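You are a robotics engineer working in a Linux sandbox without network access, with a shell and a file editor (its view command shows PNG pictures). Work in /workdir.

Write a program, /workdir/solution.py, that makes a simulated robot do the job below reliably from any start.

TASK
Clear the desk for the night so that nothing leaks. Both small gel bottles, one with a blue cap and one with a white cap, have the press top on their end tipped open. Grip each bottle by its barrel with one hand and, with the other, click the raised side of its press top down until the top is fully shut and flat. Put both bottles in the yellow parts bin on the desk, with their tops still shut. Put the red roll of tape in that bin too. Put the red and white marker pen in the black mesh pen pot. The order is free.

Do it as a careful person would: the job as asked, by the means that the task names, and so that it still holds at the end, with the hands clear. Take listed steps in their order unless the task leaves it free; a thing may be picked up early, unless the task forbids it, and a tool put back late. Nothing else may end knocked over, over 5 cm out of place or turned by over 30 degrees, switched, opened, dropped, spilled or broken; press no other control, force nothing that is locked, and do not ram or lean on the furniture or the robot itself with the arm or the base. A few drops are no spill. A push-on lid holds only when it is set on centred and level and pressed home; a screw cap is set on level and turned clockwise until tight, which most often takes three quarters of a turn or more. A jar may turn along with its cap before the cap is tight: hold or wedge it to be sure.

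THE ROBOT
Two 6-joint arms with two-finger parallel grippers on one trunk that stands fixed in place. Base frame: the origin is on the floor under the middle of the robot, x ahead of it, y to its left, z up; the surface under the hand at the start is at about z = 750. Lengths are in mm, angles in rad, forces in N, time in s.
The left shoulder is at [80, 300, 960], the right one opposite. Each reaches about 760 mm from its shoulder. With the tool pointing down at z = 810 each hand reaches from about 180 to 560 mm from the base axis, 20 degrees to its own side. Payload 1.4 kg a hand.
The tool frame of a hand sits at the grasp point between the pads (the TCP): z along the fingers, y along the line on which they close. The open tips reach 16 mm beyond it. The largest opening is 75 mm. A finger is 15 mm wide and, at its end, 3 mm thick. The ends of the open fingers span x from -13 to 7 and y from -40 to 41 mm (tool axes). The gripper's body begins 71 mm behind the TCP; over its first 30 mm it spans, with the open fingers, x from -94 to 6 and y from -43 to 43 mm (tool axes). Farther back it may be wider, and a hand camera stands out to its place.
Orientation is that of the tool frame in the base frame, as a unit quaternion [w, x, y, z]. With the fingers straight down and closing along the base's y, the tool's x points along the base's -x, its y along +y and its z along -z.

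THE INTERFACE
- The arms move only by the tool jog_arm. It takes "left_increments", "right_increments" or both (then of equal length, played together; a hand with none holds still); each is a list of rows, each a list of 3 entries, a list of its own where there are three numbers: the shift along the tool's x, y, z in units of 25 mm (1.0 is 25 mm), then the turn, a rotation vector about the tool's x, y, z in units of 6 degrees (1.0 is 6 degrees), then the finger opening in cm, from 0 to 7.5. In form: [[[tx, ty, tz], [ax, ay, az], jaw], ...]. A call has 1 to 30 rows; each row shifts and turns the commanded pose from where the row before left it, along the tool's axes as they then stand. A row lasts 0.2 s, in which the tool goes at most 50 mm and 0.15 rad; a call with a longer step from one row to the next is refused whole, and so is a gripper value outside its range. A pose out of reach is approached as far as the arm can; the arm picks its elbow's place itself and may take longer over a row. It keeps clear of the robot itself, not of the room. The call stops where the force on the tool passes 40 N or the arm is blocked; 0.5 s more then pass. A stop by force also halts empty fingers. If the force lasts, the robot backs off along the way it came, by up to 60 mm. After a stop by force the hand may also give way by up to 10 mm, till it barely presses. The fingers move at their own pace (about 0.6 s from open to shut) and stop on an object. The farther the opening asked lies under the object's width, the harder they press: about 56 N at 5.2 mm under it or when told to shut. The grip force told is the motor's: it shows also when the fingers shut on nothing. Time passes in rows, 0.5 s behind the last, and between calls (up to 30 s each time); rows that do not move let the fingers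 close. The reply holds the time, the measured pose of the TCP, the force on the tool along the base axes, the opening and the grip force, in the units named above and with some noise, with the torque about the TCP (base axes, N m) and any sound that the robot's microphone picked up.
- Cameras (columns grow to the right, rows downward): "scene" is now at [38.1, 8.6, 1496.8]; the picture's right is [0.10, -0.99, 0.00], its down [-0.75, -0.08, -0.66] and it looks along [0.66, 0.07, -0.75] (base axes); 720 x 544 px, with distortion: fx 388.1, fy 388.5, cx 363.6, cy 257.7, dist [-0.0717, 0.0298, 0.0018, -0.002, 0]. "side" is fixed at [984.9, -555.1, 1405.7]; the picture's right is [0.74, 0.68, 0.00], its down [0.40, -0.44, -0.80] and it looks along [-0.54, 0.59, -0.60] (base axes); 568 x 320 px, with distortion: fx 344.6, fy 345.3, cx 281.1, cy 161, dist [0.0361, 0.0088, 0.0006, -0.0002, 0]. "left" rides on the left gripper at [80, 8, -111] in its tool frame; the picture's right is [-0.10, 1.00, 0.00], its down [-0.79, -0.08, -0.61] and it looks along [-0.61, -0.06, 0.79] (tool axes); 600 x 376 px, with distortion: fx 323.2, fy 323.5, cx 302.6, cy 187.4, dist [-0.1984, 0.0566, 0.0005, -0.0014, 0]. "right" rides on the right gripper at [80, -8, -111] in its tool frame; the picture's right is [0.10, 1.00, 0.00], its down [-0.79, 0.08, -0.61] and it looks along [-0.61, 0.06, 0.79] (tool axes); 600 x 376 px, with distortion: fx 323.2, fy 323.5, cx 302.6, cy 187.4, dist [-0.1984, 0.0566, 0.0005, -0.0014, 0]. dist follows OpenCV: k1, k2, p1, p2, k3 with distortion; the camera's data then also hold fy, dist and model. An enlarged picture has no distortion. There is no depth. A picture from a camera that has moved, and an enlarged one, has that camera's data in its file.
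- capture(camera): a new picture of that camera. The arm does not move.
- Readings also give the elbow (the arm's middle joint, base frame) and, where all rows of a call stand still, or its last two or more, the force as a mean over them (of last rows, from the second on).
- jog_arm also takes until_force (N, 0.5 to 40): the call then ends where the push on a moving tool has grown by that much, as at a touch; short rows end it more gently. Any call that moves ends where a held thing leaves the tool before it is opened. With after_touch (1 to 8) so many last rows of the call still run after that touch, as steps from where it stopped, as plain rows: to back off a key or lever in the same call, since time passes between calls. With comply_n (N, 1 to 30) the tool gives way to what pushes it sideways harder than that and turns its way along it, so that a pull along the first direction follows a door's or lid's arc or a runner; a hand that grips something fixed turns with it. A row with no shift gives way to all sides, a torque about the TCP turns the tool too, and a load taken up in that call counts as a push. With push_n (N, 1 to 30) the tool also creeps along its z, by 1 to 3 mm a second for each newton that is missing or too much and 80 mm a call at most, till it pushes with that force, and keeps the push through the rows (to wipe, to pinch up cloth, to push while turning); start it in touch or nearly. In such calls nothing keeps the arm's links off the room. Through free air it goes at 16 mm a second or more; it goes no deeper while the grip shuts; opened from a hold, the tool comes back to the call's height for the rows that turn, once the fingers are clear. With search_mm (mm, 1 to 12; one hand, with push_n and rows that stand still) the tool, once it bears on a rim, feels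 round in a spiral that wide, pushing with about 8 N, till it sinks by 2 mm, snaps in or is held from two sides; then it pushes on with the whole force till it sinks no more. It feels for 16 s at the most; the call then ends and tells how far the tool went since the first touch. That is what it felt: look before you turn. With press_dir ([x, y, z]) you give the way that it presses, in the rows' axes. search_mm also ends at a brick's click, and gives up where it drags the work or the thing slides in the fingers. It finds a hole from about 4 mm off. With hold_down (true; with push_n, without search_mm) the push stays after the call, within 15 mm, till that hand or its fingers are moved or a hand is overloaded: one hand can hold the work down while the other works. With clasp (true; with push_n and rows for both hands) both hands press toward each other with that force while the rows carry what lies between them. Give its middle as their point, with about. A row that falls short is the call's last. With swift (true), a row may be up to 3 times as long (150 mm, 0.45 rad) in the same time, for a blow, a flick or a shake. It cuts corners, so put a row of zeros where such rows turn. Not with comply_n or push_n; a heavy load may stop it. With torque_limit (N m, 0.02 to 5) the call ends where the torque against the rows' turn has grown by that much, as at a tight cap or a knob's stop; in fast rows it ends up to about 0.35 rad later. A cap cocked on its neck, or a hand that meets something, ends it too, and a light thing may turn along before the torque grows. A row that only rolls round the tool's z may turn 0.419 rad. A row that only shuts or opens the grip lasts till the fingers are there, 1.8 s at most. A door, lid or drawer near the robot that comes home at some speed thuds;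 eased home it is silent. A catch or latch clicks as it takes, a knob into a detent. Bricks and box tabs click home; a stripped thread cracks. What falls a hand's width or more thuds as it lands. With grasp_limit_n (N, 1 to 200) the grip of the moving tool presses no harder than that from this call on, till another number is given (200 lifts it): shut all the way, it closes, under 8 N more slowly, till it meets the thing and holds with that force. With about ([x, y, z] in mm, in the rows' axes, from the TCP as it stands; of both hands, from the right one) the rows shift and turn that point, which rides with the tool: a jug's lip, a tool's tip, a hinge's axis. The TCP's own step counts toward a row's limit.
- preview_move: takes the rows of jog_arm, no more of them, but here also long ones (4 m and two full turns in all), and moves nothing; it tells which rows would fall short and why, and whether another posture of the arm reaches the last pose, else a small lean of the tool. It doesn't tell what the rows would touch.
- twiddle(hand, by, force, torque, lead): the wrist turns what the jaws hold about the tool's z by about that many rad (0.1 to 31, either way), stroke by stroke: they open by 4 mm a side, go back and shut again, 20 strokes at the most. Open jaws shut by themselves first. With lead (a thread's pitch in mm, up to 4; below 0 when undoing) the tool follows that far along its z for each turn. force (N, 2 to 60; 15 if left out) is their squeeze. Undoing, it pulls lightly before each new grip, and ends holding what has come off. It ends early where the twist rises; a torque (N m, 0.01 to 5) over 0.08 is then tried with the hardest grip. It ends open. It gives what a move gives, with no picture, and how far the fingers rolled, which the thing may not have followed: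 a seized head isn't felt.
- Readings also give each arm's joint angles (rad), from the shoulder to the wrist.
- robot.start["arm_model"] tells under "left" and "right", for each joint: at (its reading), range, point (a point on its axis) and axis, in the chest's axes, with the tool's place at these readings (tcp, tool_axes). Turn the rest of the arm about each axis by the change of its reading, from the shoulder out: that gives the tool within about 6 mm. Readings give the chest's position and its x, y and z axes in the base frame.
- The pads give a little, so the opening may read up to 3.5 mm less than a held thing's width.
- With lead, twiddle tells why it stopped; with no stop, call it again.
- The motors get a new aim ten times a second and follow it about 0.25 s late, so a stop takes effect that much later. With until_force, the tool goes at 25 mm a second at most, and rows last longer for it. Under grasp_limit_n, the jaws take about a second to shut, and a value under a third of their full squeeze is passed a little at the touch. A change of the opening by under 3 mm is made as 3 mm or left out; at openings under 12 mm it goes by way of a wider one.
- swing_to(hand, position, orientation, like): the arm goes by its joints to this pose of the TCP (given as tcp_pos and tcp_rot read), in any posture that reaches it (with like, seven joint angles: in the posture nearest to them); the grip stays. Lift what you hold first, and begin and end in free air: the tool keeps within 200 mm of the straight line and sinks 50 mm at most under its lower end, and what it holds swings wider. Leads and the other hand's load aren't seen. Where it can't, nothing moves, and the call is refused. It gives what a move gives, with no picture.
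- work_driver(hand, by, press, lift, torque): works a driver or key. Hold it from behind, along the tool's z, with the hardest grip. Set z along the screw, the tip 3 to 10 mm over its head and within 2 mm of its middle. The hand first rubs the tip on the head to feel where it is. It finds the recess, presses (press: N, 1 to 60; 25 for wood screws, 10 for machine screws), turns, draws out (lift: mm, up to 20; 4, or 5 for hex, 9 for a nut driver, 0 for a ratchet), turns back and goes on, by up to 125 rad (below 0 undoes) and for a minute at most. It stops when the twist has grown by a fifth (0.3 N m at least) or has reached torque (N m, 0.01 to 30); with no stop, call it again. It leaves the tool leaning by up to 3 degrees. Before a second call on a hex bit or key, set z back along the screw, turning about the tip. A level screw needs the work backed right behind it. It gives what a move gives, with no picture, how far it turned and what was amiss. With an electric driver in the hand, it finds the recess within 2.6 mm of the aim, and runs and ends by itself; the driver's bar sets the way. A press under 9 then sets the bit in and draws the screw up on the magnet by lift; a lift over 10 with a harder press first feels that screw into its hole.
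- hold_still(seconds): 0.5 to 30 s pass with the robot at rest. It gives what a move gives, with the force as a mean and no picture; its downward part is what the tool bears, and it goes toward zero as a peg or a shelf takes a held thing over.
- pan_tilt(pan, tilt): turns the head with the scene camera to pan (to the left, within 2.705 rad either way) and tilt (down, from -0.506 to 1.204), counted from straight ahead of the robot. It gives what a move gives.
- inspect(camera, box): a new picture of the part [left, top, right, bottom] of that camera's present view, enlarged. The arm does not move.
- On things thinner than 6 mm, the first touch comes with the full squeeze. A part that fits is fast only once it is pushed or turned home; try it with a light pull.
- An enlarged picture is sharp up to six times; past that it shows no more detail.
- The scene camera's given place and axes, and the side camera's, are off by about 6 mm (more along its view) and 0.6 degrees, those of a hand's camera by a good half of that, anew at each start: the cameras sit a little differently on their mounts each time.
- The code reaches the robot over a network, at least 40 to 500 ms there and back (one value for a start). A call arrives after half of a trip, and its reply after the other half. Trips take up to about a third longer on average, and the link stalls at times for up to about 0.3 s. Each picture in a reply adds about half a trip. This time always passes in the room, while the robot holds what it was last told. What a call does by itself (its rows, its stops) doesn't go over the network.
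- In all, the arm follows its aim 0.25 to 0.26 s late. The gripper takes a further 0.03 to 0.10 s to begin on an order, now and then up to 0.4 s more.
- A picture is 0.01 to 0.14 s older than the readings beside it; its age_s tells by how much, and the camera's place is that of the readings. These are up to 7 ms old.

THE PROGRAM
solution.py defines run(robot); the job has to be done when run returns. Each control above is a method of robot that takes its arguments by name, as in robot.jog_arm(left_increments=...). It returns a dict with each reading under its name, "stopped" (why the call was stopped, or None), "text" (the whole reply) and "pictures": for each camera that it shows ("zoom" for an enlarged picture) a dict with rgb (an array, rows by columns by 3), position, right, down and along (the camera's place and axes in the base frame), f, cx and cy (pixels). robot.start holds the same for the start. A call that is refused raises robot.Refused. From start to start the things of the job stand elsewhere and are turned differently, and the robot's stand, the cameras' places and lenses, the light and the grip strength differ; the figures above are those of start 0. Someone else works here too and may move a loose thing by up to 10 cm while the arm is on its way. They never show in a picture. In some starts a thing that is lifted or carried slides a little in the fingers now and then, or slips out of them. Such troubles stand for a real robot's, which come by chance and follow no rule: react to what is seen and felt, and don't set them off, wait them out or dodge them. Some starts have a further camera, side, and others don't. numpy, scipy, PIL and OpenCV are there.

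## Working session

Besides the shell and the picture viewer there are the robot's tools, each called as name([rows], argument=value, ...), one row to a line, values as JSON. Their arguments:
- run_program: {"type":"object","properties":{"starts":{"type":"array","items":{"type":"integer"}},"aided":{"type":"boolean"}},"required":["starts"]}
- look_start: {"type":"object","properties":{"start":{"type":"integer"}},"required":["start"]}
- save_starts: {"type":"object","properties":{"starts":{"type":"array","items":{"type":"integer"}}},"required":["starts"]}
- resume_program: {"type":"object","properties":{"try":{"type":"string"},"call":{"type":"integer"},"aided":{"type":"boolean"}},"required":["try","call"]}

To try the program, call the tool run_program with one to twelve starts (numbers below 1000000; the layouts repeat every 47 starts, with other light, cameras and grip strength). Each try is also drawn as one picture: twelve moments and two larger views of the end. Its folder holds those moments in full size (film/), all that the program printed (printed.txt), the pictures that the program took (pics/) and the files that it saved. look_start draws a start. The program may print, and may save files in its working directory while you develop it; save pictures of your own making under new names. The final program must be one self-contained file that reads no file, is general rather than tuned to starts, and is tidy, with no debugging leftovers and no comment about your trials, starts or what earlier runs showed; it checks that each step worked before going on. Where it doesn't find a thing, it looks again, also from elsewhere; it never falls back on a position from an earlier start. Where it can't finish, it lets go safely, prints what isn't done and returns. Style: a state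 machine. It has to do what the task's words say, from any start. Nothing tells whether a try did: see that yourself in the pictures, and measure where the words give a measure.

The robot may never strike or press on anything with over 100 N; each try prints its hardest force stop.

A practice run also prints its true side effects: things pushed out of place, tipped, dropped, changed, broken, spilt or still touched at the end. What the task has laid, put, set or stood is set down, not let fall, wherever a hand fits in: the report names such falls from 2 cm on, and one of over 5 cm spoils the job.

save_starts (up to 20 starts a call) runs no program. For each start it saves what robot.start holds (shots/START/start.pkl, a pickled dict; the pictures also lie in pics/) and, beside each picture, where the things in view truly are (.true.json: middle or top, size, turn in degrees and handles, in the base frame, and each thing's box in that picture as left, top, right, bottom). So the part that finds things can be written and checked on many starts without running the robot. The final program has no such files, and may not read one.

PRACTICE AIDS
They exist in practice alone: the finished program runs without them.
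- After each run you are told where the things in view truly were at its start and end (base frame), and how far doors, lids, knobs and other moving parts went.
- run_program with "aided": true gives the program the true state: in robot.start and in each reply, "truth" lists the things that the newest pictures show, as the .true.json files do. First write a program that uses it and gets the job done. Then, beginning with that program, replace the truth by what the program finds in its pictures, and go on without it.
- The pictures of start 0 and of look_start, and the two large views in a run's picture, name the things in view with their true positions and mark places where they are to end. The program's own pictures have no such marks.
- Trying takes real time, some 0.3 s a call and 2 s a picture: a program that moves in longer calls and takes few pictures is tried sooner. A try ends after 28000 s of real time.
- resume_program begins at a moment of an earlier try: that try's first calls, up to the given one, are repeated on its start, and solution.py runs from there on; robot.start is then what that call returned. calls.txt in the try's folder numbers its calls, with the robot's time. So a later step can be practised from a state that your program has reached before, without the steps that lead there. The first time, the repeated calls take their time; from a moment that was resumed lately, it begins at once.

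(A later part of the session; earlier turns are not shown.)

```bash
cd /workdir && cat src/a_kin.py src/b_arm.py
```

```text
import copy
import math
from collections import namedtuple
from itertools import combinations

import cv2
import numpy as np
from scipy.linalg import block_diag
from scipy.ndimage import map_coordinates
from scipy.spatial import cKDTree
from scipy.spatial.distance import cdist
from scipy.spatial.transform import Rotation

DESK = 750.0
UP = np.array([0.0, 0.0, 1.0])


class Trouble(Exception):
    """A step did not work out; the state machine decides what to do next."""


# ---------------------------------------------------------------- geometry

def unit(v):
    v = np.asarray(v, float)
    return v / (np.linalg.norm(v, axis=-1, keepdims=True) + 1e-12)


def wrap(angle):
    return (angle + np.pi) % (2 * np.pi) - np.pi


def frame(position=(0, 0, 0), rotation=np.eye(3)):
    """4x4 pose(s) from position(s) and rotation matrices."""
    position, rotation = np.asarray(position, float), np.asarray(rotation, float)
    pose = np.zeros(np.broadcast_shapes(position.shape[:-1], rotation.shape[:-2]) + (4, 4))
    pose[..., :3, :3], pose[..., :3, 3], pose[..., 3, 3] = rotation, position, 1
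    return pose


def spin(axis, angle):
    """Rotation matrices about the axis "x", "y" or "z"."""
    angle = np.asarray(angle, float)
    i, j, k = {"x": (0, 1, 2), "y": (1, 2, 0), "z": (2, 0, 1)}[axis]
    matrix = np.zeros(angle.shape + (3, 3))
    matrix[..., i, i] = 1
    matrix[..., j, j] = matrix[..., k, k] = np.cos(angle)
    matrix[..., k, j], matrix[..., j, k] = np.sin(angle), -np.sin(angle)
    return matrix


def pointing(heading, pitch, roll=0.0):
    """Tool axes: down, raised by pitch toward heading, then rolled."""
    return spin("z", heading) @ spin("y", np.pi - np.asarray(pitch)) @ spin("z", roll)


def inverse(pose):
    back = np.swapaxes(pose[..., :3, :3], -1, -2)
    return frame(-(back @ pose[..., :3, 3:])[..., 0], back)


def carry(pose, points):
    """Points of a pose's own frame in the base frame."""
    return points @ np.swapaxes(pose[..., :3, :3], -1, -2) + pose[..., None, :3, 3]


def shifted(pose, shift):
    return frame(pose[..., :3, 3] + shift, pose[..., :3, :3])


def nudged(pose, twist):
    """The pose shifted and turned about its own origin, in base axes."""
    return frame(pose[:3, 3] + twist[:3], Rotation.from_rotvec(twist[3:]).as_matrix() @ pose[:3, :3])


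def twist_between(a, b):
    return np.r_[b[:3, 3] - a[:3, 3], Rotation.from_matrix(b[:3, :3] @ a[:3, :3].T).as_rotvec()]


def yaw_of(pose):
    return np.arctan2(pose[..., 1, 0], pose[..., 0, 0])


# -------------------------------------------------------------- kinematics

SIDE = {"left": 1.0, "right": -1.0}
UPPER_ARM, FOREARM, WRIST, HAND, HAND_OFFSET, ELBOW_BEND = 264.0, 252.3, 74.0, 166.3, 44.1, 0.24
JOINT_STOPS = np.array([[-1.7, 1.7], [-1.5, 2.03], [0.38, 3.0],
                        [-1.52, 1.52], [0.25, 2.89], [-2.04, 2.04]])
JOINT_RANGE = JOINT_STOPS + np.outer([0.05, 0.05, 0.09, 0.04, 0.05, 0.05], [1, -1])


def shoulder(side):
    return np.array([60.0, 300.0 * SIDE[side], 960.0])


def joints_for(side, pose):
    """Joint angles for tool pose(s); out of reach, the elbow comes out overstretched."""
    s = SIDE[side]
    x, y, z = pose[..., :3, 0], pose[..., :3, 1], pose[..., :3, 2]
    d = pose[..., :3, 3] - HAND * z - HAND_OFFSET * x - shoulder(side)
    heading = np.arctan2(d[..., 1], d[..., 0])
    out = np.stack([np.cos(heading), np.sin(heading), 0 * heading], -1)
    across = np.cross(UP, out)
    slope = np.arctan2((z * out).sum(-1), z[..., 2])
    slope = np.where(slope < -1.0, slope + 2 * np.pi, slope)
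    r = np.hypot(d[..., 0], d[..., 1]) - 20 - WRIST * np.sin(slope)
    h = d[..., 2] - WRIST * np.cos(slope)
    stretch = (r * r + h * h - UPPER_ARM ** 2 - FOREARM ** 2) / (2 * UPPER_ARM * FOREARM)
    bend = np.arccos(np.clip(stretch, -1, 1)) - 2 * np.maximum(stretch - 1, 0)
    lift = np.arctan2(r, h) - np.arctan2(FOREARM * np.sin(bend), UPPER_ARM + FOREARM * np.cos(bend))
    below = out * np.cos(slope)[..., None] - UP * np.sin(slope)[..., None]
    return np.stack([-s * heading, lift, bend + ELBOW_BEND, slope - lift - bend - ELBOW_BEND,
                     np.pi / 2 + s * np.arcsin(np.clip((z * across).sum(-1), -1, 1)),
                     s * np.arctan2((y * below).sum(-1), (x * below).sum(-1))], -1)


def skeleton(side, q):
    """Tool pose(s), and shoulder, elbow, wrist, hand pivot and wrist motor."""
    s = SIDE[side]
    q = np.moveaxis(np.asarray(q, float), -1, 0)[..., None]
    out = np.concatenate([np.cos(q[0]), -s * np.sin(q[0]), 0 * q[0]], -1)

    def way(angle):
        return out * np.sin(angle) + UP * np.cos(angle)

    top = shoulder(side) + 20 * out
    elbow = top + UPPER_ARM * way(q[1])
    wrist = elbow + FOREARM * way(q[1] + q[2] - ELBOW_BEND)
    slope = q[1] + q[2] + q[3]
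    pivot = wrist + WRIST * way(slope)
    z = way(slope) * np.sin(q[4]) - s * np.cross(UP, out) * np.cos(q[4])
    below = way(slope + np.pi / 2)
    x = below * np.cos(q[5]) - s * np.cross(z, below) * np.sin(q[5])
    pose = frame(pivot + HAND * z + HAND_OFFSET * x, np.stack([x, np.cross(z, x), z], -1))
    return pose, np.stack([top, elbow, wrist, pivot, pivot - 55 * below], -2)


def tool_pose(side, q):
    return skeleton(side, q)[0]


def jacobian(side, q):
    here = tool_pose(side, q)
    return np.stack([twist_between(here, there) for there in tool_pose(side, q + 1e-5 * np.eye(6))], 1) / 1e-5


def joint_room(q):
    """How far the joints are inside their working range (negative: outside)."""
    return np.minimum(q - JOINT_RANGE[:, 0], JOINT_RANGE[:, 1] - q).min(-1)


# --------------------------------------------------------------- arm motion

STICTION = np.array([0.004, 0.012, 0.012, 0.007, 0.006, 0.004])
MOST_STICTION = np.array([0.009, 0.028, 0.028, 0.018, 0.013, 0.009])
STIFFNESS = np.array([200.0, 200.0, 200.0, 40.0, 40.0, 40.0]) * 1000


class Arm:
    """One arm, steered in true joint angles (readings plus calibrated offsets)."""

    def __init__(self, robot, side, offsets):
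        self.robot, self.side, self.offsets = robot, side, offsets
        self.take(robot.start)
        self.jaw = self.width
        self.aim = self.read.copy()
        self.sag = np.zeros(6)
        self.start_posture = self.q
        self.mount = inverse(self.pose) @ View(robot.start["pictures"][side], side).read

    def take(self, reply):
        self.reply = reply
        self.read = np.delete(np.array(reply[self.side + "_joint angles"], float), 2)
        self.width = reply[self.side + "_grip_width"]

    @property
    def q(self):
        return self.read + self.offsets

    @property
    def pose(self):
        return tool_pose(self.side, self.q)

    def resync(self):
        """Give the controller an absolute aim, so that relative rows start from a known pose."""
        aim = np.clip(self.read + self.sag, *JOINT_STOPS.T)
        pose = tool_pose(self.side, aim)
        x, y, z, w = Rotation.from_matrix(pose[:3, :3]).as_quat().tolist()
        try:
            self.take(self.robot.swing_to(hand=self.side, position=pose[:3, 3].tolist(),
                                          orientation=[w, x, y, z], like=np.insert(aim, 2, 0).tolist()))
        except self.robot.Refused:
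            pass
        self.aim = aim

    def rows(self, aims):
        """jog_arm rows through the aims, and the aim that each row ends at."""
        rows, ends, last = [], [], self.aim
        for aim in aims:
            for count in range(1, 200):
                steps = np.linspace(last, aim, count + 1)
                poses = tool_pose(self.side, steps)
                moves = inverse(poses[:-1]) @ poses[1:]
                turns = Rotation.from_matrix(moves[:, :3, :3]).as_rotvec()
                if np.linalg.norm(moves[:, :3, 3], axis=1).max() < 48 and np.linalg.norm(turns, axis=1).max() < 0.145:
                    break
            rows += [[(move[:3, 3] / 25).tolist(), (np.degrees(turn) / 6).tolist(), self.jaw / 10]
                     for move, turn in zip(moves, turns)]
            ends += list(steps[1:])
            last = aim
        return rows, ends

    def send(self, aims, **options):
        """Run the aims; returns what the robot said."""
        rows, ends = self.rows(aims)
        said = ""
        for i in range(0, len(rows), 30):
            self.take(self.robot.jog_arm(**{self.side + "_increments": rows[i:i + 30]}, **options))
            self.aim = ends[min(i + 30, len(rows)) - 1]
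            said += self.reply["text"]
            if self.reply["stopped"] or "out of reach" in self.reply["text"]:
                why = self.reply["stopped"] or "out of reach"
                self.resync()
                raise Trouble(f"the {self.side} arm was stopped: {why}")
        return said

    def lead(self, path):
        """Aims for a path, leading each joint by the friction that it will trail by."""
        aims, last = [], self.q
        lag = np.clip(self.aim - self.read - self.sag, -MOST_STICTION, MOST_STICTION)
        for q in path:
            way = np.sign(q - last)
            pulled = way * np.maximum(STICTION, lag * way)
            lag = lag + np.clip(np.abs(q - last) / 0.002, 0, 1) * (pulled - lag)
            aims.append(np.clip(q - self.offsets + self.sag + lag, *JOINT_STOPS.T))
            last = q
        return aims

    def follow(self, path):
        """Move through free air."""
        self.send(self.lead(path))
        lag = self.aim - self.read - self.sag
        self.sag += lag - np.clip(lag, -MOST_STICTION, MOST_STICTION)

    def line(self, goals, step=25.0):
        """Joint path of straight moves of the tool through one pose or several."""
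        poses = [self.pose]
        for goal in np.reshape(goals, (-1, 4, 4)):
            start = poses[-1]
            span = twist_between(start, goal)
            count = 1 + int(max(np.linalg.norm(span[:3]), 300 * np.linalg.norm(span[3:])) / step)
            poses += [nudged(start, span * (i + 1) / count) for i in range(count)]
        return joints_for(self.side, np.array(poses[1:]))

    def miss(self, goal):
        span = twist_between(self.pose, goal)
        return max(np.linalg.norm(span[:3]), 80 * np.linalg.norm(span[3:]))

    def glide(self, goal, within=2.0, step=25.0):
        """Go straight to a pose and close in on it; returns the miss that is left."""
        self.follow(self.line(goal, step))
        for _ in range(4):
            if self.miss(goal) <= within:
                break
            self.follow([joints_for(self.side, goal)])
        return self.miss(goal)

    def press_until_click(self):
        """Push straight down, harder and harder, by loading the joints; tells whether it clicked."""
        start, said = self.aim, ""
        load = jacobian(self.side, self.q)[:3].T @ -UP / STIFFNESS
        for force in (5.0, 9.0, 13.0, 18.0, 24.0):
            said = self.send([start + load * (force - 2), start + load * force, start + load * force])
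            if "click" in said:
                break
        self.send([start])
        return "click" in said

    def fingers(self, opening, squeeze=200.0):
        """Open or shut the fingers; a call that ends early is repeated."""
        self.jaw = opening
        for _ in range(3):
            rows = self.rows([self.aim] * 2)[0]
            self.take(self.robot.jog_arm(**{self.side + "_increments": rows}, grasp_limit_n=squeeze))
            if not self.reply["stopped"]:
                break
```

```bash
cd /workdir && cat src/c_shapes.py src/d_vision.py
```

```text
# ------------------------------------------------------ shapes and clearance

BOTTLE_HALF_HEIGHT, CAP_TOP, CAP_RADIUS = 44.5, 57.0, 11.5
FINGER_PROFILE = ((16, -5, 3), (8, -12, 4.5), (0, -18, 6.5), (-10, -25, 10), (-20, -34, 14),
                  (-33, -55, 25), (-46, -94, 36), (-58, -94, 36))
FINGERTIP = np.array([[x, y, 16.0] for x in (-4.0, 5.5) for y in (-2.0, 2.0)])


def hand_balls(side, jaw):
    """The hand as balls (x, y, z, radius) in the tool frame."""
    balls = []
    for z, edge, thick in FINGER_PROFILE:
        for s in (1, -1):
            if z > -15:
                balls += [(x, s * (jaw / 2 + thick), z, 0) for x in np.linspace(7, edge, 2 + (z < 5))]
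                balls += [(x, s * jaw / 2, z, 0) for x in (7, edge)]
            else:
                r = thick / 2
                balls += [(x, s * (jaw / 2 + r), z, r) for x in np.linspace(10 - r, edge + r - 3, 4)]
    balls += [(x, y, -70, 15) for x in np.linspace(-82, -6, 5) for y in (-33, -11, 11, 33)]
    balls += [(-44, 0, z, 33) for z in (-100, -125, -150)]
    balls += [(x, 8 * SIDE[side], -116, 9) for x in range(-4, 70, 12)] + [(86, 8 * SIDE[side], -116, 20)]
    return np.array(balls, float)


def moved_balls(pose, balls):
    points = carry(pose, balls[:, :3])
    return np.concatenate([points, np.broadcast_to(balls[:, 3:], points.shape[:-1] + (1,))], -1)


def arm_balls(side, q, jaw):
    """The whole arm as balls in the base frame."""
    pose, joints = skeleton(side, q)
    top, elbow, wrist, pivot, motor = np.moveaxis(joints, -2, 0)
    centres = [top + (elbow - top) * t for t in (0, 0.25, 0.5, 0.75, 1)]
    centres += [elbow + (wrist - elbow) * t for t in (0.2, 0.4, 0.6, 0.8, 1)] + [pivot, motor]
    centres = np.stack(centres, -2)
    radii = np.broadcast_to(np.array([50.0] * 5 + [42.0] * 5 + [40.0, 38.0])[:, None], centres.shape[:-1] + (1,))
    return np.concatenate([moved_balls(pose, hand_balls(side, jaw)), np.concatenate([centres, radii], -1)], -2)


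def gap_between(balls, others):
    """Least distance from each set of balls to the matching set of others."""
    a, b = balls[..., :3] - others[..., :1, :3], others[..., :3] - others[..., :1, :3]
    square = (a * a).sum(-1)[..., None] + (b * b).sum(-1)[..., None, :] - 2 * a @ np.swapaxes(b, -1, -2)
    return (np.sqrt(np.maximum(square, 0)) - balls[..., 3:] - others[..., None, :, 3]).min((-1, -2))


def prism_distance(points, prism):
    """Signed distance to an upright prism with rounded corners, hollow if it has a wall."""
    x, y, half_x, half_y, corner, low, high, wall = prism
    dx, dy = np.abs(points[:, 0] - x) - half_x + corner, np.abs(points[:, 1] - y) - half_y + corner
    flat = np.hypot(np.maximum(dx, 0), np.maximum(dy, 0)) + np.minimum(np.maximum(dx, dy), 0) - corner
    if wall:
        flat = np.abs(flat + wall / 2) - wall / 2
    tall = np.maximum(low - points[:, 2], points[:, 2] - high)
    return np.hypot(np.maximum(flat, 0), np.maximum(tall, 0)) + np.minimum(np.maximum(flat, tall), 0)


def ring_of_balls(radius, z, size, count):
    return [(radius * math.cos(a), radius * math.sin(a), z, size) for a in np.arange(count) * 2 * np.pi / count]


TRUNK = [(-100, 0, 270, 440, 0, 0, 858, 0), (60, 300, 56, 56, 56, 0, 1000, 0), (60, -300, 56, 56, 56, 0, 1000, 0)]
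PRISMS = {
    "bottle": [(0, 0, 19, 12.5, 10, -44.5, 31, 0), (0, 0, 11.5, 11.5, 11.5, 31, 60, 0)],
    "tape": [(0, 0, 31, 31, 31, -9.5, 9.5, 15)],
    "marker": [(0, 0, 67.5, 9.5, 4, -9, 10, 0)],
    "pot": [(0, 0, 40, 40, 40, -49, 49, 3)],
    "bin": [(71.5, 0, 3.5, 117.5, 0, -62.5, 62.5, 0), (-71.5, 0, 3.5, 117.5, 0, -62.5, 62.5, 0),
            (0, 114.5, 75, 3, 0, -62.5, 62.5, 0), (0, 110, 75, 7.5, 0, 52, 62.5, 0),
            (0, -114.5, 75, 3, 0, -62.5, 5, 0)],
}
BALLS = {kind: np.array(balls, float) for kind, balls in {
    "bottle": [(x, 0, z, 12.5) for x in (-7, 7) for z in (-32, -15, 2, 19)] + [(0, 0, 46, 12)],
    "tape": ring_of_balls(22, 0, 9.5, 14),
    "marker": [(x, 0, 0, 9) for x in np.linspace(-58.5, 58.5, 12)],
    "pot": ring_of_balls(25, -34, 15, 8) + ring_of_balls(25, 34, 15, 8),
    "bin": [(x, y, z, 12) for z in (-50.5, 0, 50.5) for x in np.linspace(-64, 64, 7)
            for y in np.linspace(-107, 107, 11) if abs(x) > 63 or abs(y) > 106],
}.items()}
REST_HEIGHT = {"bottle": 44.5, "tape": 9.5, "marker": 9.0, "pot": 49.0, "bin": 62.5}
CONTAINER_FLOOR = DESK + 4.0
CLUTTER_HEIGHT = 55.0
MAP_CORNER, MAP_CELL, MAP_CELLS = np.array([100.0, -600.0]), 4.0, (240, 320)
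ROOMY = 30.0


def trunk_gap(balls):
    """Clearance of each ball of a flat list from the robot's base plate and the columns on it."""
    gap = np.full(len(balls), ROOMY)
    near = np.flatnonzero(balls[:, 0] - balls[:, 3] < 220)
    gap[near] = np.min([prism_distance(balls[near], prism) for prism in TRUNK], 0) - balls[near, 3] - 6
    return np.where(balls[:, 3] < 45, gap, ROOMY)


def map_cells(points):
    cells = np.rint((points[..., :2] - MAP_CORNER) / MAP_CELL).astype(int)
    return np.clip(cells[..., 0], 0, MAP_CELLS[0] - 1), np.clip(cells[..., 1], 0, MAP_CELLS[1] - 1)


def map_points():
    return np.concatenate([MAP_CORNER + MAP_CELL * np.moveaxis(np.indices(MAP_CELLS), 0, -1),
                           np.full(MAP_CELLS + (1,), DESK)], -1)


def map_distance(cells):
    """For each marked cell of a map, the distance to the nearest unmarked one."""
    return np.minimum(cv2.distanceTransform(cells, cv2.DIST_L2, 5), 1000) * MAP_CELL


def distance_to(kind, pose, balls):
    """Distance of each ball of a flat list to a thing; exact up to ROOMY."""
    reach = max(math.hypot(abs(p[0]) + p[2], abs(p[1]) + p[3], max(-p[5], p[6])) for p in PRISMS[kind])
    offset = balls[:, :3] - pose[:3, 3]
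    near = np.flatnonzero(np.einsum("ij,ij->i", offset, offset) < (reach + ROOMY + balls[:, 3]) ** 2)
    local = offset[near] @ pose[:3, :3]
    distance = np.full(len(balls), ROOMY)
    distance[near] = np.min([prism_distance(local, p) for p in PRISMS[kind]], 0) - balls[near, 3]
    return distance


# ------------------------------------------------------------------- vision

def ramp(x, zero, one):
    return np.clip((x - zero) / (one - zero), 0, 1)


class View:
    """A picture with its lens, the camera pose as read, and soft colour maps."""

    def __init__(self, picture, camera, joints=None):
        self.camera, self.joints, self.rgb = camera, joints, picture["rgb"]
        axes = np.stack([picture["right"], picture["down"], picture["along"]], 1)
        self.read = frame(picture["position"], Rotation.from_matrix(axes).as_matrix())
        self.pose = self.read
        self.focal = np.array([picture["f"], picture.get("fy", picture["f"])])
        self.centre = np.array([picture["cx"], picture["cy"]])
        self.distortion = picture.get("dist")
        self.size = np.array(self.rgb.shape[1::-1])
        self.open = np.ones(self.rgb.shape[:2], np.float32)
        smooth = cv2.GaussianBlur(self.rgb.astype(np.float32) / 255, (0, 0), 0.8)
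        red, green, blue = self.channels = cv2.split(smooth + 0.004)
        hsv = cv2.cvtColor(smooth, cv2.COLOR_RGB2HSV)
        hue, sat, val = (hsv[..., 0] + 60) % 360 - 60, hsv[..., 1], hsv[..., 2]
        wood = ramp(hue, 10, 17) * ramp(hue, 50, 42) * ramp(sat, 0.14, 0.24) * ramp(val, 0.08, 0.13)
        wood_red, wood_green, wood_blue = (np.average(channel, weights=wood + 1e-6) for channel in self.channels)
        greener, bluer = np.log(green / red * wood_red / wood_green), np.log(blue / green * wood_green / wood_blue)
        self.colours = {
            "wood": wood,
            "red": ramp(hue, 20, 10) * ramp(hue, -40, -25) * ramp(sat, 0.25, 0.42) * ramp(val, 0.08, 0.14),
            "yellow": ramp(sat * hue / 60, 0.34, 0.46) * ramp(hue, 33, 38) * ramp(hue, 70, 60) * ramp(val, 0.1, 0.16),
            "blue": ramp(blue / green, 0.92, 1.2) * ramp(red / blue, 1.7, 1.3),
            "white": ramp(sat, 0.36, 0.2) * ramp(val, 0.22, 0.32),
            "dark": ramp(sat, 0.45, 0.25) * ramp(val, 0.36, 0.26),
            "mesh": ramp(val * sat / (wood_red - wood_blue + 1e-3), 0.72, 0.22) * ramp(val, 0.42, 0.3),
            "front label": ramp(greener - 0.45 * bluer, 0.14, 0.26),
            "back label": ramp(bluer - greener, 0.03, 0.17) * ramp(greener, -0.05, 0.05),
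        }

    def depth(self, points):
        return (points - self.pose[:3, 3]) @ self.pose[:3, 2]

    def project(self, points):
        d = (points - self.pose[:3, 3]) @ self.pose[:3, :3]
        z = np.maximum(d[..., 2], 1.0)
        x, y = d[..., 0] / z, d[..., 1] / z
        if self.distortion is not None:
            k1, k2, p1, p2, k3 = self.distortion
            r2 = np.minimum(x * x + y * y, 2.0)
            k = 1 + r2 * (k1 + r2 * (k2 + r2 * k3))
            x, y = x * k + 2 * p1 * x * y + p2 * (r2 + 2 * x * x), y * k + p1 * (r2 + 2 * y * y) + 2 * p2 * x * y
        return np.stack([x, y], -1) * self.focal + self.centre

    def sample(self, image, pixels, order=1):
        if order == 0:
            column, row = np.moveaxis(np.clip(pixels + 0.5, 0, self.size - 1).astype(int), -1, 0)
            return image[row, column]
        return map_coordinates(image, [pixels[..., 1], pixels[..., 0]], order=1, mode="nearest")

    def scale(self, point):
        """Pixels to the millimetre at a point."""
        return self.focal[0] / max(self.depth(point), 50.0)

    def shows(self, pixels):
        """Which pixels lie in the picture and are not covered by the robot."""
        inside = ((pixels > 2) & (pixels < self.size - 3)).all(-1)
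        return inside & (self.sample(self.open, pixels, 0) > 0.5)

    def cover(self, points):
        """Mark the outline of a convex body as covered."""
        points = points[self.depth(points) > 15]
        if len(points) > 2:
            pixels = np.clip(self.project(points), -4000, 4000).astype(np.int32)
            cv2.fillConvexPoly(self.open, cv2.convexHull(pixels), 0.0)

    def without(self, bodies):
        """A copy of the view in which these convex bodies are covered too."""
        view = copy.copy(self)
        view.open = self.open.copy()
        for points in bodies:
            view.cover(points)
        return view


def discs(*rings, count=32):
    return np.array([ball[:3] for radius, z in rings for ball in ring_of_balls(radius, z, 0, count)])


def rod(*rings):
    return discs(*rings)[:, [2, 0, 1]]


def block(xs, ys, zs):
    return np.array([[x, y, z] for x in xs for y in ys for z in zs], float)


def corners_of(kind):
    return np.vstack([block((x - half_x, x + half_x), (y - half_y, y + half_y), (low, high))
                      for x, y, half_x, half_y, _, low, high, _ in PRISMS[kind]])


def bin_wall(bottom, top):
    return np.vstack([block(*bottom, [-62.5]), block(*top)])


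def label(side, half_angle, low, high):
    """Points of a label on the oval barrel, and their outward normals."""
    _, angle, z = block([0], np.radians(np.linspace(-half_angle, half_angle, 13)), np.linspace(low, high, 8)).T
    points = np.c_[19 * np.sin(angle), 12.5 * side * np.cos(angle), z]
    return points, unit(points / [19 ** 2, 12.5 ** 2, np.inf])


def finger(sign, jaw, profile, grow=0.0):
    return np.vstack([block((6.5 + grow, edge - grow), sign * np.array([jaw / 2 - grow, jaw / 2 + thick + grow]), [z + grow])
                      for z, edge, thick in profile])


CAP = discs((CAP_RADIUS, 32), (CAP_RADIUS, CAP_TOP))
OUTLINES = {
    "blue bottle": [(CAP, "blue")],
    "white bottle": [(CAP, "white")],
    "tape": [(discs((31, -9.5), (31, 9.5)), "red")],
    "marker": [(rod((9, 20), (9, 62), (7, 67.5)), "red"), (rod((8.5, -59), (8.5, 17)), "white"),
               (rod((8.5, -67.5), (8.5, -59)), "red")],
    "pot": [(discs((40, -49), (40, -43)), "mesh"), (discs((40, 45), (40, 49)), "mesh")],
    "bin": [(bin_wall(((66 * s, 69 * s), (-114, 114)), ((70 * s, 73 * s), (-117, 117), [62.5])), "yellow") for s in (1, -1)]
    + [(bin_wall(((-69, 69), (111, 114)), ((-73, 73), (114, 117), [62.5])), "yellow"),
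       (bin_wall(((-69, 69), (-111, -114)), ((-71, 71), (-112, -115), [3])), "yellow"),
       (block((-69, 69), (-114, 114), (-62.5, -58)), "yellow")],
}
LABELS = {"front label": label(-1, 46, -32, 15), "back label": label(1, 54, -35, 18)}
FINGER_ENDS = ((14.5, -4, 1.7), (0, -16.4, 4.7), (-24, -32.4, 11))


def outline(view, parts, pose, most=90):
    """Points of the parts' outlines in their own frame, outward directions in the picture, and colours."""
    hulls = []
    for points, colour in parts:
        pixels = view.project(carry(pose, points)).astype(np.float32)
        order = cv2.convexHull(pixels, returnPoints=False)[:, 0]
        order = np.r_[order, order[0]]
        edges = np.diff(pixels[order], axis=0)
        hulls.append((points[order], pixels[order], unit(edges[:, ::-1] * [1, -1]), np.linalg.norm(edges, axis=1) + 1e-9))
    spacing = max(sum(hull[3].sum() for hull in hulls) / (most * len(parts) ** 0.5), 2.0)
    found = []
    for i, (points, pixels, normals, lengths) in enumerate(hulls):
        ends = np.r_[0, np.cumsum(lengths)]
        way = np.arange(0, ends[-1], spacing)
        edge = np.minimum(np.searchsorted(ends, way, side="right") - 1, len(lengths) - 1)
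        spots = points[edge] + np.diff(points, axis=0)[edge] * ((way - ends[edge]) / lengths[edge])[:, None]
        beyond = view.project(carry(pose, spots)) + 2 * normals[edge]
        keep = np.ones(len(spots), bool)
        for j, other in enumerate(hulls):
            if j != i and parts[j][1] == parts[i][1]:
                keep &= ((beyond[:, None] - other[1][:-1]) * other[2]).sum(-1).max(1) > 0
        found.append((spots[keep], normals[edge][keep], np.full(keep.sum(), parts[i][1])))
    return [np.concatenate(column) for column in zip(*found)]


def nearest_edges(view, pixels, normals, colours, reach):
    """Along each normal, how far off the colour ends, and how clearly."""
    half = 3
    offsets = np.arange(-reach - half, reach + half + 1)
    profile = np.zeros((len(pixels), len(offsets)))
    for colour in set(colours):
        i = colours == colour
        profile[i] = view.sample(view.colours[colour], pixels[i, None] + normals[i, None] * offsets[:, None])
    windows = np.lib.stride_tricks.sliding_window_view(profile, 2 * half + 1, axis=1)
    contrast = windows @ np.r_[np.ones(half), 0, -np.ones(half)] / half
    best = np.argmax(contrast * (1 - 0.3 * np.abs(offsets[half:-half]) / reach), 1)
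    around = (best - reach)[:, None] + np.arange(-2.5, 3)
    spots = pixels[:, None] + normals[:, None] * around[..., None]
    change = sum(np.diff(view.sample(channel, spots), axis=1) ** 2 for channel in view.channels) ** 2 * [0.5, 1, 1, 1, 0.5]
    return best - reach + change @ np.arange(-2, 3) / (change.sum(1) + 1e-12), contrast[np.arange(len(best)), best]


class Fit:
    """A model's outline fitted to a picture.

    twist is the measured change from the expected pose and noise its covariance; share tells how
    much of the outline is in sight, quality how much of that lies on an edge of the right colour.
    """

    def __init__(self, view, parts, expected, start, leeway, in_sight, slack=5.0):
        self.pose, self.quality, self.share = start, 0.0, 0.0
        scale = view.scale(start[:3, 3])
        stiffness = np.linalg.inv(leeway)
        twist = twist_between(expected, start)
        for reach in np.maximum(np.array([1, 0.6, 0.35, 0.2]) * slack * scale, 2.5):
            spots, normals, colours = outline(view, parts, self.pose)
            points = carry(self.pose, spots)
            pixels = view.project(points)
            seen = in_sight(points, pixels)
            offset, contrast = nearest_edges(view, pixels, normals, colours, int(reach + 0.5))
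            edges = pixels + normals * offset[:, None]
            trust = np.where(seen & (contrast > 0.25) & view.shows(edges), np.minimum(contrast, 0.7) / 0.7, 0)
            self.share = seen.mean()
            if np.count_nonzero(trust) < 8:
                return
            for _ in range(3):
                points = carry(self.pose, spots)
                pixels = view.project(points)
                error = ((edges - pixels) * normals).sum(1)
                slope = ((view.project(points[:, None] + 0.1 * np.eye(3)) - pixels[:, None]) * normals[:, None]).sum(-1) / 0.1
                slope = np.c_[slope, np.cross(points - self.pose[:3, 3], slope)]
                weight = trust / (1 + (error / max(reach / 3, 0.6 * scale)) ** 2) * 25 / len(spots) / max(0.7, 0.3 * scale) ** 2
                information, pull = (slope.T * weight) @ slope, (slope.T * weight) @ (error + slope @ twist)
                twist = np.linalg.solve(information + stiffness, pull)
                self.pose = nudged(expected, twist)
        self.quality = ((trust > 0) & (np.abs(error) < max(1.3, 1.3 * scale))).sum() / seen.sum()
        vague = np.diag(np.repeat([1 / 200 ** 2, 1 / 2 ** 2], 3))
        self.noise = np.linalg.inv(information + vague)
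        self.twist = self.noise @ (pull + vague @ twist)


def sweep(view, parts, postures, centre, radius, step):
    """Slide a model, in each of its postures, over the desk; returns (score, pose), best first."""
    tiles = int(np.ceil(2 * radius / (140.0 if view.camera == "scene" else 70.0)))
    tile = 2 * radius / tiles
    cells = np.linspace(-tile / 2, tile / 2, int(tile / step) + 2)
    shifts = block(cells, cells, [0])
    middles = (np.arange(tiles) - (tiles - 1) / 2) * tile
    key_points, key_colour = parts[0][0], view.colours[parts[0][1]]
    found = []
    for middle in block(centre[0] + middles, centre[1] + middles, [0]):
        best = (0.0, None)
        for pose in shifted(np.array(postures), middle):
            keys = carry(pose, key_points).mean(0) + shifts
            pixels = view.project(keys)
            ahead = view.depth(keys) > 70
            if not (ahead & view.shows(pixels) & (view.sample(key_colour, pixels, 0) > 0.3)).any():
                continue
            spots, normals, colours = outline(view, parts, pose, 28)
            spots, across = carry(pose, spots), 0.8 * step * normals @ view.pose[:3, :2].T
            tried = shifts[ahead]
            for some in (slice(0, None, 5), slice(None)):
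                points = spots[some] + tried[:, None]
                inner, outer = view.project(points - across[some]), view.project(points + across[some])
                seen = view.shows(inner) & view.shows(outer)
                contrast = np.zeros(seen.shape)
                for colour in set(colours[some]):
                    i, image = colours[some] == colour, view.colours[colour]
                    contrast[:, i] = view.sample(image, inner[:, i], 0) - view.sample(image, outer[:, i], 0)
                score = (contrast * seen).sum(1) / (0.8 * seen.sum(1) + 0.2 * seen.shape[1])
                tried = tried[np.argsort(-score)[:80]]
            if score.max() > best[0]:
                best = (score.max(), shifted(pose, tried[0]))
        if best[1] is not None:
            found.append(best)
    return sorted(found, key=lambda item: -item[0])


def label_votes(view, poses, in_sight):
    """How well the two labels show where each pose of a bottle would put them."""
    votes = np.zeros(len(poses))
    for colour, (points, normals) in LABELS.items():
        points = carry(poses, points)
        facing = (normals @ np.swapaxes(poses[:, :3, :3], 1, 2) * unit(view.pose[:3, 3] - points)).sum(-1)
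        pixels = view.project(points)
        seen = in_sight(points.reshape(-1, 3), pixels.reshape(-1, 2)).reshape(facing.shape)
        votes += (np.maximum(facing, 0) * seen * (2 * view.sample(view.colours[colour], pixels) - 1)).mean(1)
    return votes * ramp(view.scale(poses[0, :3, 3]), 0.3, 1.2)
```

```bash
cd /workdir && cat src/e_world.py
```

```text
# -------------------------------------------------------------- world model

ARM_SLOTS = {"left": slice(0, 12), "right": slice(12, 24)}
SCENE_SLOT = slice(24, 30)
JOINT_DOUBT = np.array([0.015, 0.025, 0.035, 0.035, 0.03, 0.055])
JOINT_DRIFT = np.array([0.0007, 0.001, 0.0015, 0.002, 0.002, 0.003])
MOUNT_DOUBT = np.array([2.5, 2.5, 4.0, 0.008, 0.006, 0.006])
MODEL_DOUBT = {"bottle": 0.6, "tape": 0.6, "marker": 0.7, "pot": 1.2, "bin": 2.0}
WIDTH = {"bottle": 23.0, "tape": 62.0, "marker": 60.0, "pot": 80.0, "bin": 160.0}
SWEEP_STEP = {"bottle": 3.0, "tape": 4.0, "marker": 4.0, "pot": 3.5, "bin": 8.0}
EDGE_ROOM = {"bottle": 12.0, "tape": 20.0, "marker": 35.0, "pot": 25.0, "bin": 40.0}
SURPRISE = 25.0
CLEARLY = 0.6
YAWS = np.radians(np.arange(0, 360, 10))
WORK_AREA = np.array([650.0, 0.0, DESK]), 490.0


def resting(kind, pose, ground=DESK):
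    """The pose in which a thing comes to rest when it is let go at about this one."""
    return frame([*pose[:2, 3], ground + REST_HEIGHT[kind]], spin("z", yaw_of(pose)))


class Thing:
    """One of the things that the task names."""

    def __init__(self, name, slot):
        self.name, self.kind, self.slot = name, name.split()[-1], slot
        self.pose = self.home = self.holder = self.grip = self.inside = None
        self.seen = self.missed = self.shut = False
        self.votes = np.zeros(len(YAWS))
        self.false_places, self.read_from = [], []
        self.handled = self.readings = 0

    @property
    def upright(self):
        return self.pose[2, 2] > 0.8

    @property
    def parts(self):
        return OUTLINES[self.name]

    def postures(self):
        """The ways in which it may rest on the desk."""
        turns = spin("z", YAWS if self.kind in ("marker", "bin") else np.zeros(1))
        return frame((0, 0, DESK + REST_HEIGHT[self.kind]), turns)

    def vote(self, votes):
        """Add evidence on how a bottle is turned, and turn its pose to where most of it points."""
        self.votes = self.votes + votes
        best = self.votes.argmax()
        self.votes = np.roll(self.votes, -best)
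        self.pose = self.pose @ frame(rotation=spin("z", YAWS[best]))

    def certainty(self, apart=1.0):
        """By how much a bottle's turn leads all turns that differ from it by over that angle."""
        return self.votes[0] - self.votes[np.abs(wrap(YAWS)) > apart].max()


class World:
    """Where the things are and how far off the arms' and cameras' readings are, in one Kalman filter."""

    def __init__(self, robot):
        self.errors = np.zeros(30)
        self.arms = {side: Arm(robot, side, self.errors[slot][:6]) for side, slot in ARM_SLOTS.items()}
        self.things = {name: Thing(name, slice(30 + 3 * i, 33 + 3 * i)) for i, name in enumerate(OUTLINES)}
        doubt = [JOINT_DOUBT, MOUNT_DOUBT] * 2 + [2 * MOUNT_DOUBT, np.ones(3 * len(OUTLINES))]
        self.covariance = np.diag(np.concatenate(doubt) ** 2)
        self.clutter = np.full(MAP_CELLS, ROOMY + 60)
        self.inland = np.zeros(MAP_CELLS)
        self.lenses = {side: View(robot.start["pictures"][side], side) for side in SIDE}

    def standing(self):
        return [thing for thing in self.things.values() if thing.pose is not None and thing.holder is None]

    def put(self, thing, pose, doubt, turn_doubt):
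        """Give a thing a new pose, taking along what lies in it, and trust it by so much less."""
        for other in self.things.values():
            if other.inside is thing and other.pose is not None and thing.pose is not None:
                self.put(other, pose @ inverse(thing.pose) @ other.pose, doubt, turn_doubt)
        thing.pose = pose
        self.covariance[thing.slot, thing.slot] += np.diag([doubt, doubt, turn_doubt]) ** 2

    def set_down(self, thing, pose, container):
        """Note that a hand has let go of a thing at this pose."""
        thing.holder, thing.inside = None, container
        if not (container and thing.kind == "marker"):
            pose = resting(thing.kind, pose, CONTAINER_FLOOR if container else DESK)
        self.put(thing, pose, 8.0 if container else 3.0, 0.05)

    def doubt_arm(self, side, doubt):
        slot = ARM_SLOTS[side]
        self.covariance[slot, slot][:6, :6] += np.diag(doubt ** 2)

    # ---- the desk

    def map_desk(self, view):
        """The desk surely spans the ground between the things; what else is not wood is clutter."""
        feet = np.vstack([moved_balls(thing.pose, BALLS[thing.kind]) for thing in self.standing()])
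        spanned = np.zeros(MAP_CELLS, np.uint8)
        cv2.fillConvexPoly(spanned, cv2.convexHull(np.stack(map_cells(feet)[::-1], 1).astype(np.int32)), 1)
        self.inland = map_distance(spanned) - map_distance(1 - spanned)
        rest = view.without([carry(thing.pose, 1.15 * corners_of(thing.kind)) for thing in self.standing()])
        pixels = view.project(map_points())
        odd = (rest.shows(pixels) & (view.sample(view.colours["wood"], pixels) < 0.3)).astype(np.uint8)
        self.clutter = map_distance(1 - cv2.morphologyEx(odd, cv2.MORPH_OPEN, np.ones((3, 3))))

    def off_desk(self, kind, poses):
        return barrier(EDGE_ROOM[kind] - self.inland[map_cells(poses[..., :3, 3])], 5)

    # ---- cameras

    def camera_pose(self, view, errors):
        if view.camera == "scene":
            return view.read @ nudged(np.eye(4), errors[SCENE_SLOT])
        offsets, mount = errors[ARM_SLOTS[view.camera]].reshape(2, 6)
        true, read = tool_pose(view.camera, np.array([view.joints + offsets, view.joints]))
        return true @ inverse(read) @ view.read @ nudged(np.eye(4), mount)

    def prepare(self, view):
        """Place the view's camera as well as is known, and find how it depends on the errors."""
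        view.pose = self.camera_pose(view, self.errors)
        view.slopes = np.zeros((6, len(self.covariance)))
        for i in range(30)[ARM_SLOTS.get(view.camera, SCENE_SLOT)]:
            view.slopes[:, i] = twist_between(view.pose, self.camera_pose(view, self.errors + 1e-5 * np.eye(30)[i])) / 1e-5

    def view(self, picture, camera):
        """Make a view of a new picture, with the robot and its loads masked."""
        view = View(picture, camera, self.arms[camera].read if camera in self.arms else None)
        self.prepare(view)
        for side, arm in self.arms.items():
            grow = 2.0 if side == camera else 9.0
            for sign in (1, -1):
                for profile in zip(FINGER_PROFILE, FINGER_PROFILE[1:]):
                    view.cover(carry(arm.pose, finger(sign, arm.width, profile, grow)))
            view.cover(carry(arm.pose, block((4, -94), (-70, 70), (-48, -100))))
            if side != camera:
                for *centre, radius in arm_balls(side, arm.q, arm.width):
                    view.cover(centre + discs((radius + grow, 0), count=10) @ view.pose[:3, :3].T)
        for thing in self.things.values():
            if thing.holder:
                view.cover(carry(thing.holder.pose @ thing.grip, corners_of(thing.kind)))
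        return view

    def hand_view(self, side):
        """The lens of a hand's camera at the place where the hand is now."""
        view = copy.copy(self.lenses[side])
        view.joints, view.read = self.arms[side].read, tool_pose(side, self.arms[side].read) @ self.arms[side].mount
        view.pose = self.camera_pose(view, self.errors)
        return view

    def apparent(self, view, point, slot=None):
        """How the pose at which something at a point shows depends on the filter's state."""
        shift, turn = view.slopes[:3], view.slopes[3:]
        slopes = -np.vstack([shift + np.cross(turn.T, point - view.pose[:3, 3]).T, turn])
        if slot:
            slopes[[0, 1, 5], slot] = np.eye(3)
        return slopes

    def hidden(self, thing, points, ways):
        """Whether other things stand in the way, looking from each of a thing's points."""
        rays = points[:, None] + ways[:, None] * np.arange(6, 190, 5)[:, None]
        balls = np.c_[rays.reshape(-1, 3), np.zeros(rays[..., 0].size)]
        hidden = np.zeros(len(points), bool)
        for other in self.standing():
            if other is not thing:
                hidden |= distance_to(other.kind, other.pose, balls).reshape(len(points), -1).min(1) < 2
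        return hidden

    def in_sight(self, view, thing):
        """A test of which of a thing's points are hidden neither by the robot nor by other things."""
        return lambda points, pixels: (view.shows(pixels) & (view.depth(points) > 40)
                                       & ~self.hidden(thing, points, unit(view.pose[:3, 3] - points)))

    # ---- measuring

    def measure(self, view, thing, expected, start, covariance):
        """Fit a thing's outline; the fit also gets its slopes and the doubt in the model."""
        slopes = self.apparent(view, expected[:3, 3], thing.slot)
        ray = expected[:3, 3] - view.pose[:3, 3]
        doubt = np.diag(np.repeat([MODEL_DOUBT[thing.kind], 0.015], 3) ** 2)
        doubt[:3, :3] += (0.015 + 2.5 / WIDTH[thing.kind] / view.scale(expected[:3, 3])) ** 2 * np.outer(ray, ray)
        leeway = slopes @ covariance @ slopes.T + 2 * doubt
        fit = Fit(view, thing.parts, expected, start, leeway, self.in_sight(view, thing), SWEEP_STEP[thing.kind] + 2)
        if fit.quality > 0:
            if thing.kind != "bin":
                axis = expected[:3, 0 if thing.kind == "marker" else 2]
                doubt[3:, 3:] += 100 * np.outer(axis, axis)
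            fit.slopes, fit.noise = slopes, fit.noise + doubt
        return fit

    def measure_fingers(self, view):
        """Fit the outline of a hand's own fingertips, which tells how its camera is mounted."""
        arm = self.arms[view.camera]
        pose = tool_pose(arm.side, view.joints + arm.offsets)
        slopes = self.apparent(view, pose[:3, 3])
        slopes[:, ARM_SLOTS[arm.side]][:, :6] = 0
        doubt = np.diag(np.repeat([0.6, 0.03], 3) ** 2)
        bare = copy.copy(view)
        bare.open = np.ones_like(view.open)
        parts = [(finger(sign, arm.width, ends), "dark") for sign in (1, -1) for ends in zip(FINGER_ENDS, FINGER_ENDS[1:])]
        fit = Fit(bare, parts, pose, pose, slopes @ self.covariance @ slopes.T + doubt / 4,
                  lambda points, pixels: carry(inverse(pose), points)[:, 2] > FINGER_ENDS[-1][0] + 4, 6.0)
        if fit.quality > 0:
            fit.slopes, fit.noise = slopes, fit.noise + doubt
        return fit

    def weigh(self, fits):
        """The correction that the fits ask for and the covariance after it, leaving out those that disagree."""
        fits = dict(fits)
        while fits:
            slopes = np.vstack([fit.slopes for fit in fits.values()])
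            twists = np.concatenate([fit.twist for fit in fits.values()])
            weight = np.linalg.inv(slopes @ self.covariance @ slopes.T + block_diag(*[fit.noise for fit in fits.values()]))
            pull = weight @ twists
            blocks = [slice(i, i + 6) for i in range(0, len(pull), 6)]
            surprise = [pull[i] @ np.linalg.solve(weight[i, i], pull[i]) for i in blocks]
            if max(surprise) < SURPRISE:
                spread = self.covariance @ slopes.T
                return fits, spread @ pull, self.covariance - spread @ weight @ spread.T
            del fits[list(fits)[int(np.argmax(surprise))]]
        return fits, np.zeros(len(self.covariance)), self.covariance

    def correct(self, view, correction, covariance):
        self.errors += correction[:30]
        self.covariance = (covariance + covariance.T) / 2
        for thing in self.standing():
            x, y, yaw = correction[thing.slot]
            thing.pose = nudged(thing.pose, np.array([x, y, 0, 0, 0, yaw * (thing.kind in ("marker", "bin") or not thing.upright)]))
        self.prepare(view)

    def observe(self, view, fingers=False):
        """Update all that a view shows; each thing is marked as seen, missed or neither."""
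        if view.camera in self.arms:
            self.doubt_arm(view.camera, JOINT_DRIFT)
        self.prepare(view)
        own = {"fingers": self.measure_fingers(view)} if fingers else {}
        correction, fits = np.zeros(len(self.covariance)), {}
        for first in (True, False):
            for thing in self.standing():
                slopes = self.apparent(view, thing.pose[:3, 3], thing.slot)
                start = nudged(thing.pose, slopes @ correction)
                doubt = np.sqrt(np.trace(slopes[:2] @ self.covariance @ slopes[:2].T))
                if first and doubt > 3:
                    found = sweep(view, thing.parts, [shifted(start, -start[:3, 3] * [1, 1, 0])], start[:3, 3],
                                  min(2.5 * doubt, 90), SWEEP_STEP[thing.kind])
                    start = found[0][1] if found else start
                if first or thing not in used:
                    fits[thing] = self.measure(view, thing, thing.pose, start, self.covariance)
            used, correction, covariance = self.weigh(
                {key: fit for key, fit in {**own, **fits}.items() if fit.quality > 0.5 and fit.share > 0.25})
        self.correct(view, correction, covariance)
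        for thing in self.things.values():
            fit = fits.get(thing)
            thing.seen = thing in used
            thing.missed = bool(fit) and not thing.seen and fit.share > 0.55
            if thing.seen and thing.kind == "bottle":
                self.read_labels(view, thing)
        return fits, used

    def read_labels(self, view, bottle):
        bottle.vote(label_votes(view, bottle.pose @ frame(rotation=spin("z", YAWS)), self.in_sight(view, bottle)))

    def find(self, view, thing, centre, radius):
        """Search a view for a thing whose place is not known; tells whether it is there."""
        covariance = self.covariance.copy()
        covariance[thing.slot, thing.slot] += np.diag([8.0, 8.0, 0.2]) ** 2
        best, best_score = None, 0.0
        view = view.without([carry(other.pose, points) for other in self.standing()
                             if other is not thing and other.kind not in ("bin", "pot") for points, _ in other.parts])
        for score, pose in sweep(view, thing.parts, thing.postures(), centre, radius, SWEEP_STEP[thing.kind])[:5]:
            if any(np.linalg.norm(pose[:2, 3] - place) < 20 for place in thing.false_places):
                continue
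            fit = self.measure(view, thing, pose, pose, covariance)
            if fit.quality > CLEARLY and fit.share > 0.5 and score + fit.quality > best_score:
                best, best_score = (pose, fit), score + fit.quality
        if best is None:
            return False
        self.put(thing, best[0], 30.0, 0.3)
        self.correct(view, *self.weigh({thing: best[1]})[1:])
        thing.votes = np.zeros(len(YAWS))
        thing.seen, thing.missed = True, False
        return True
```

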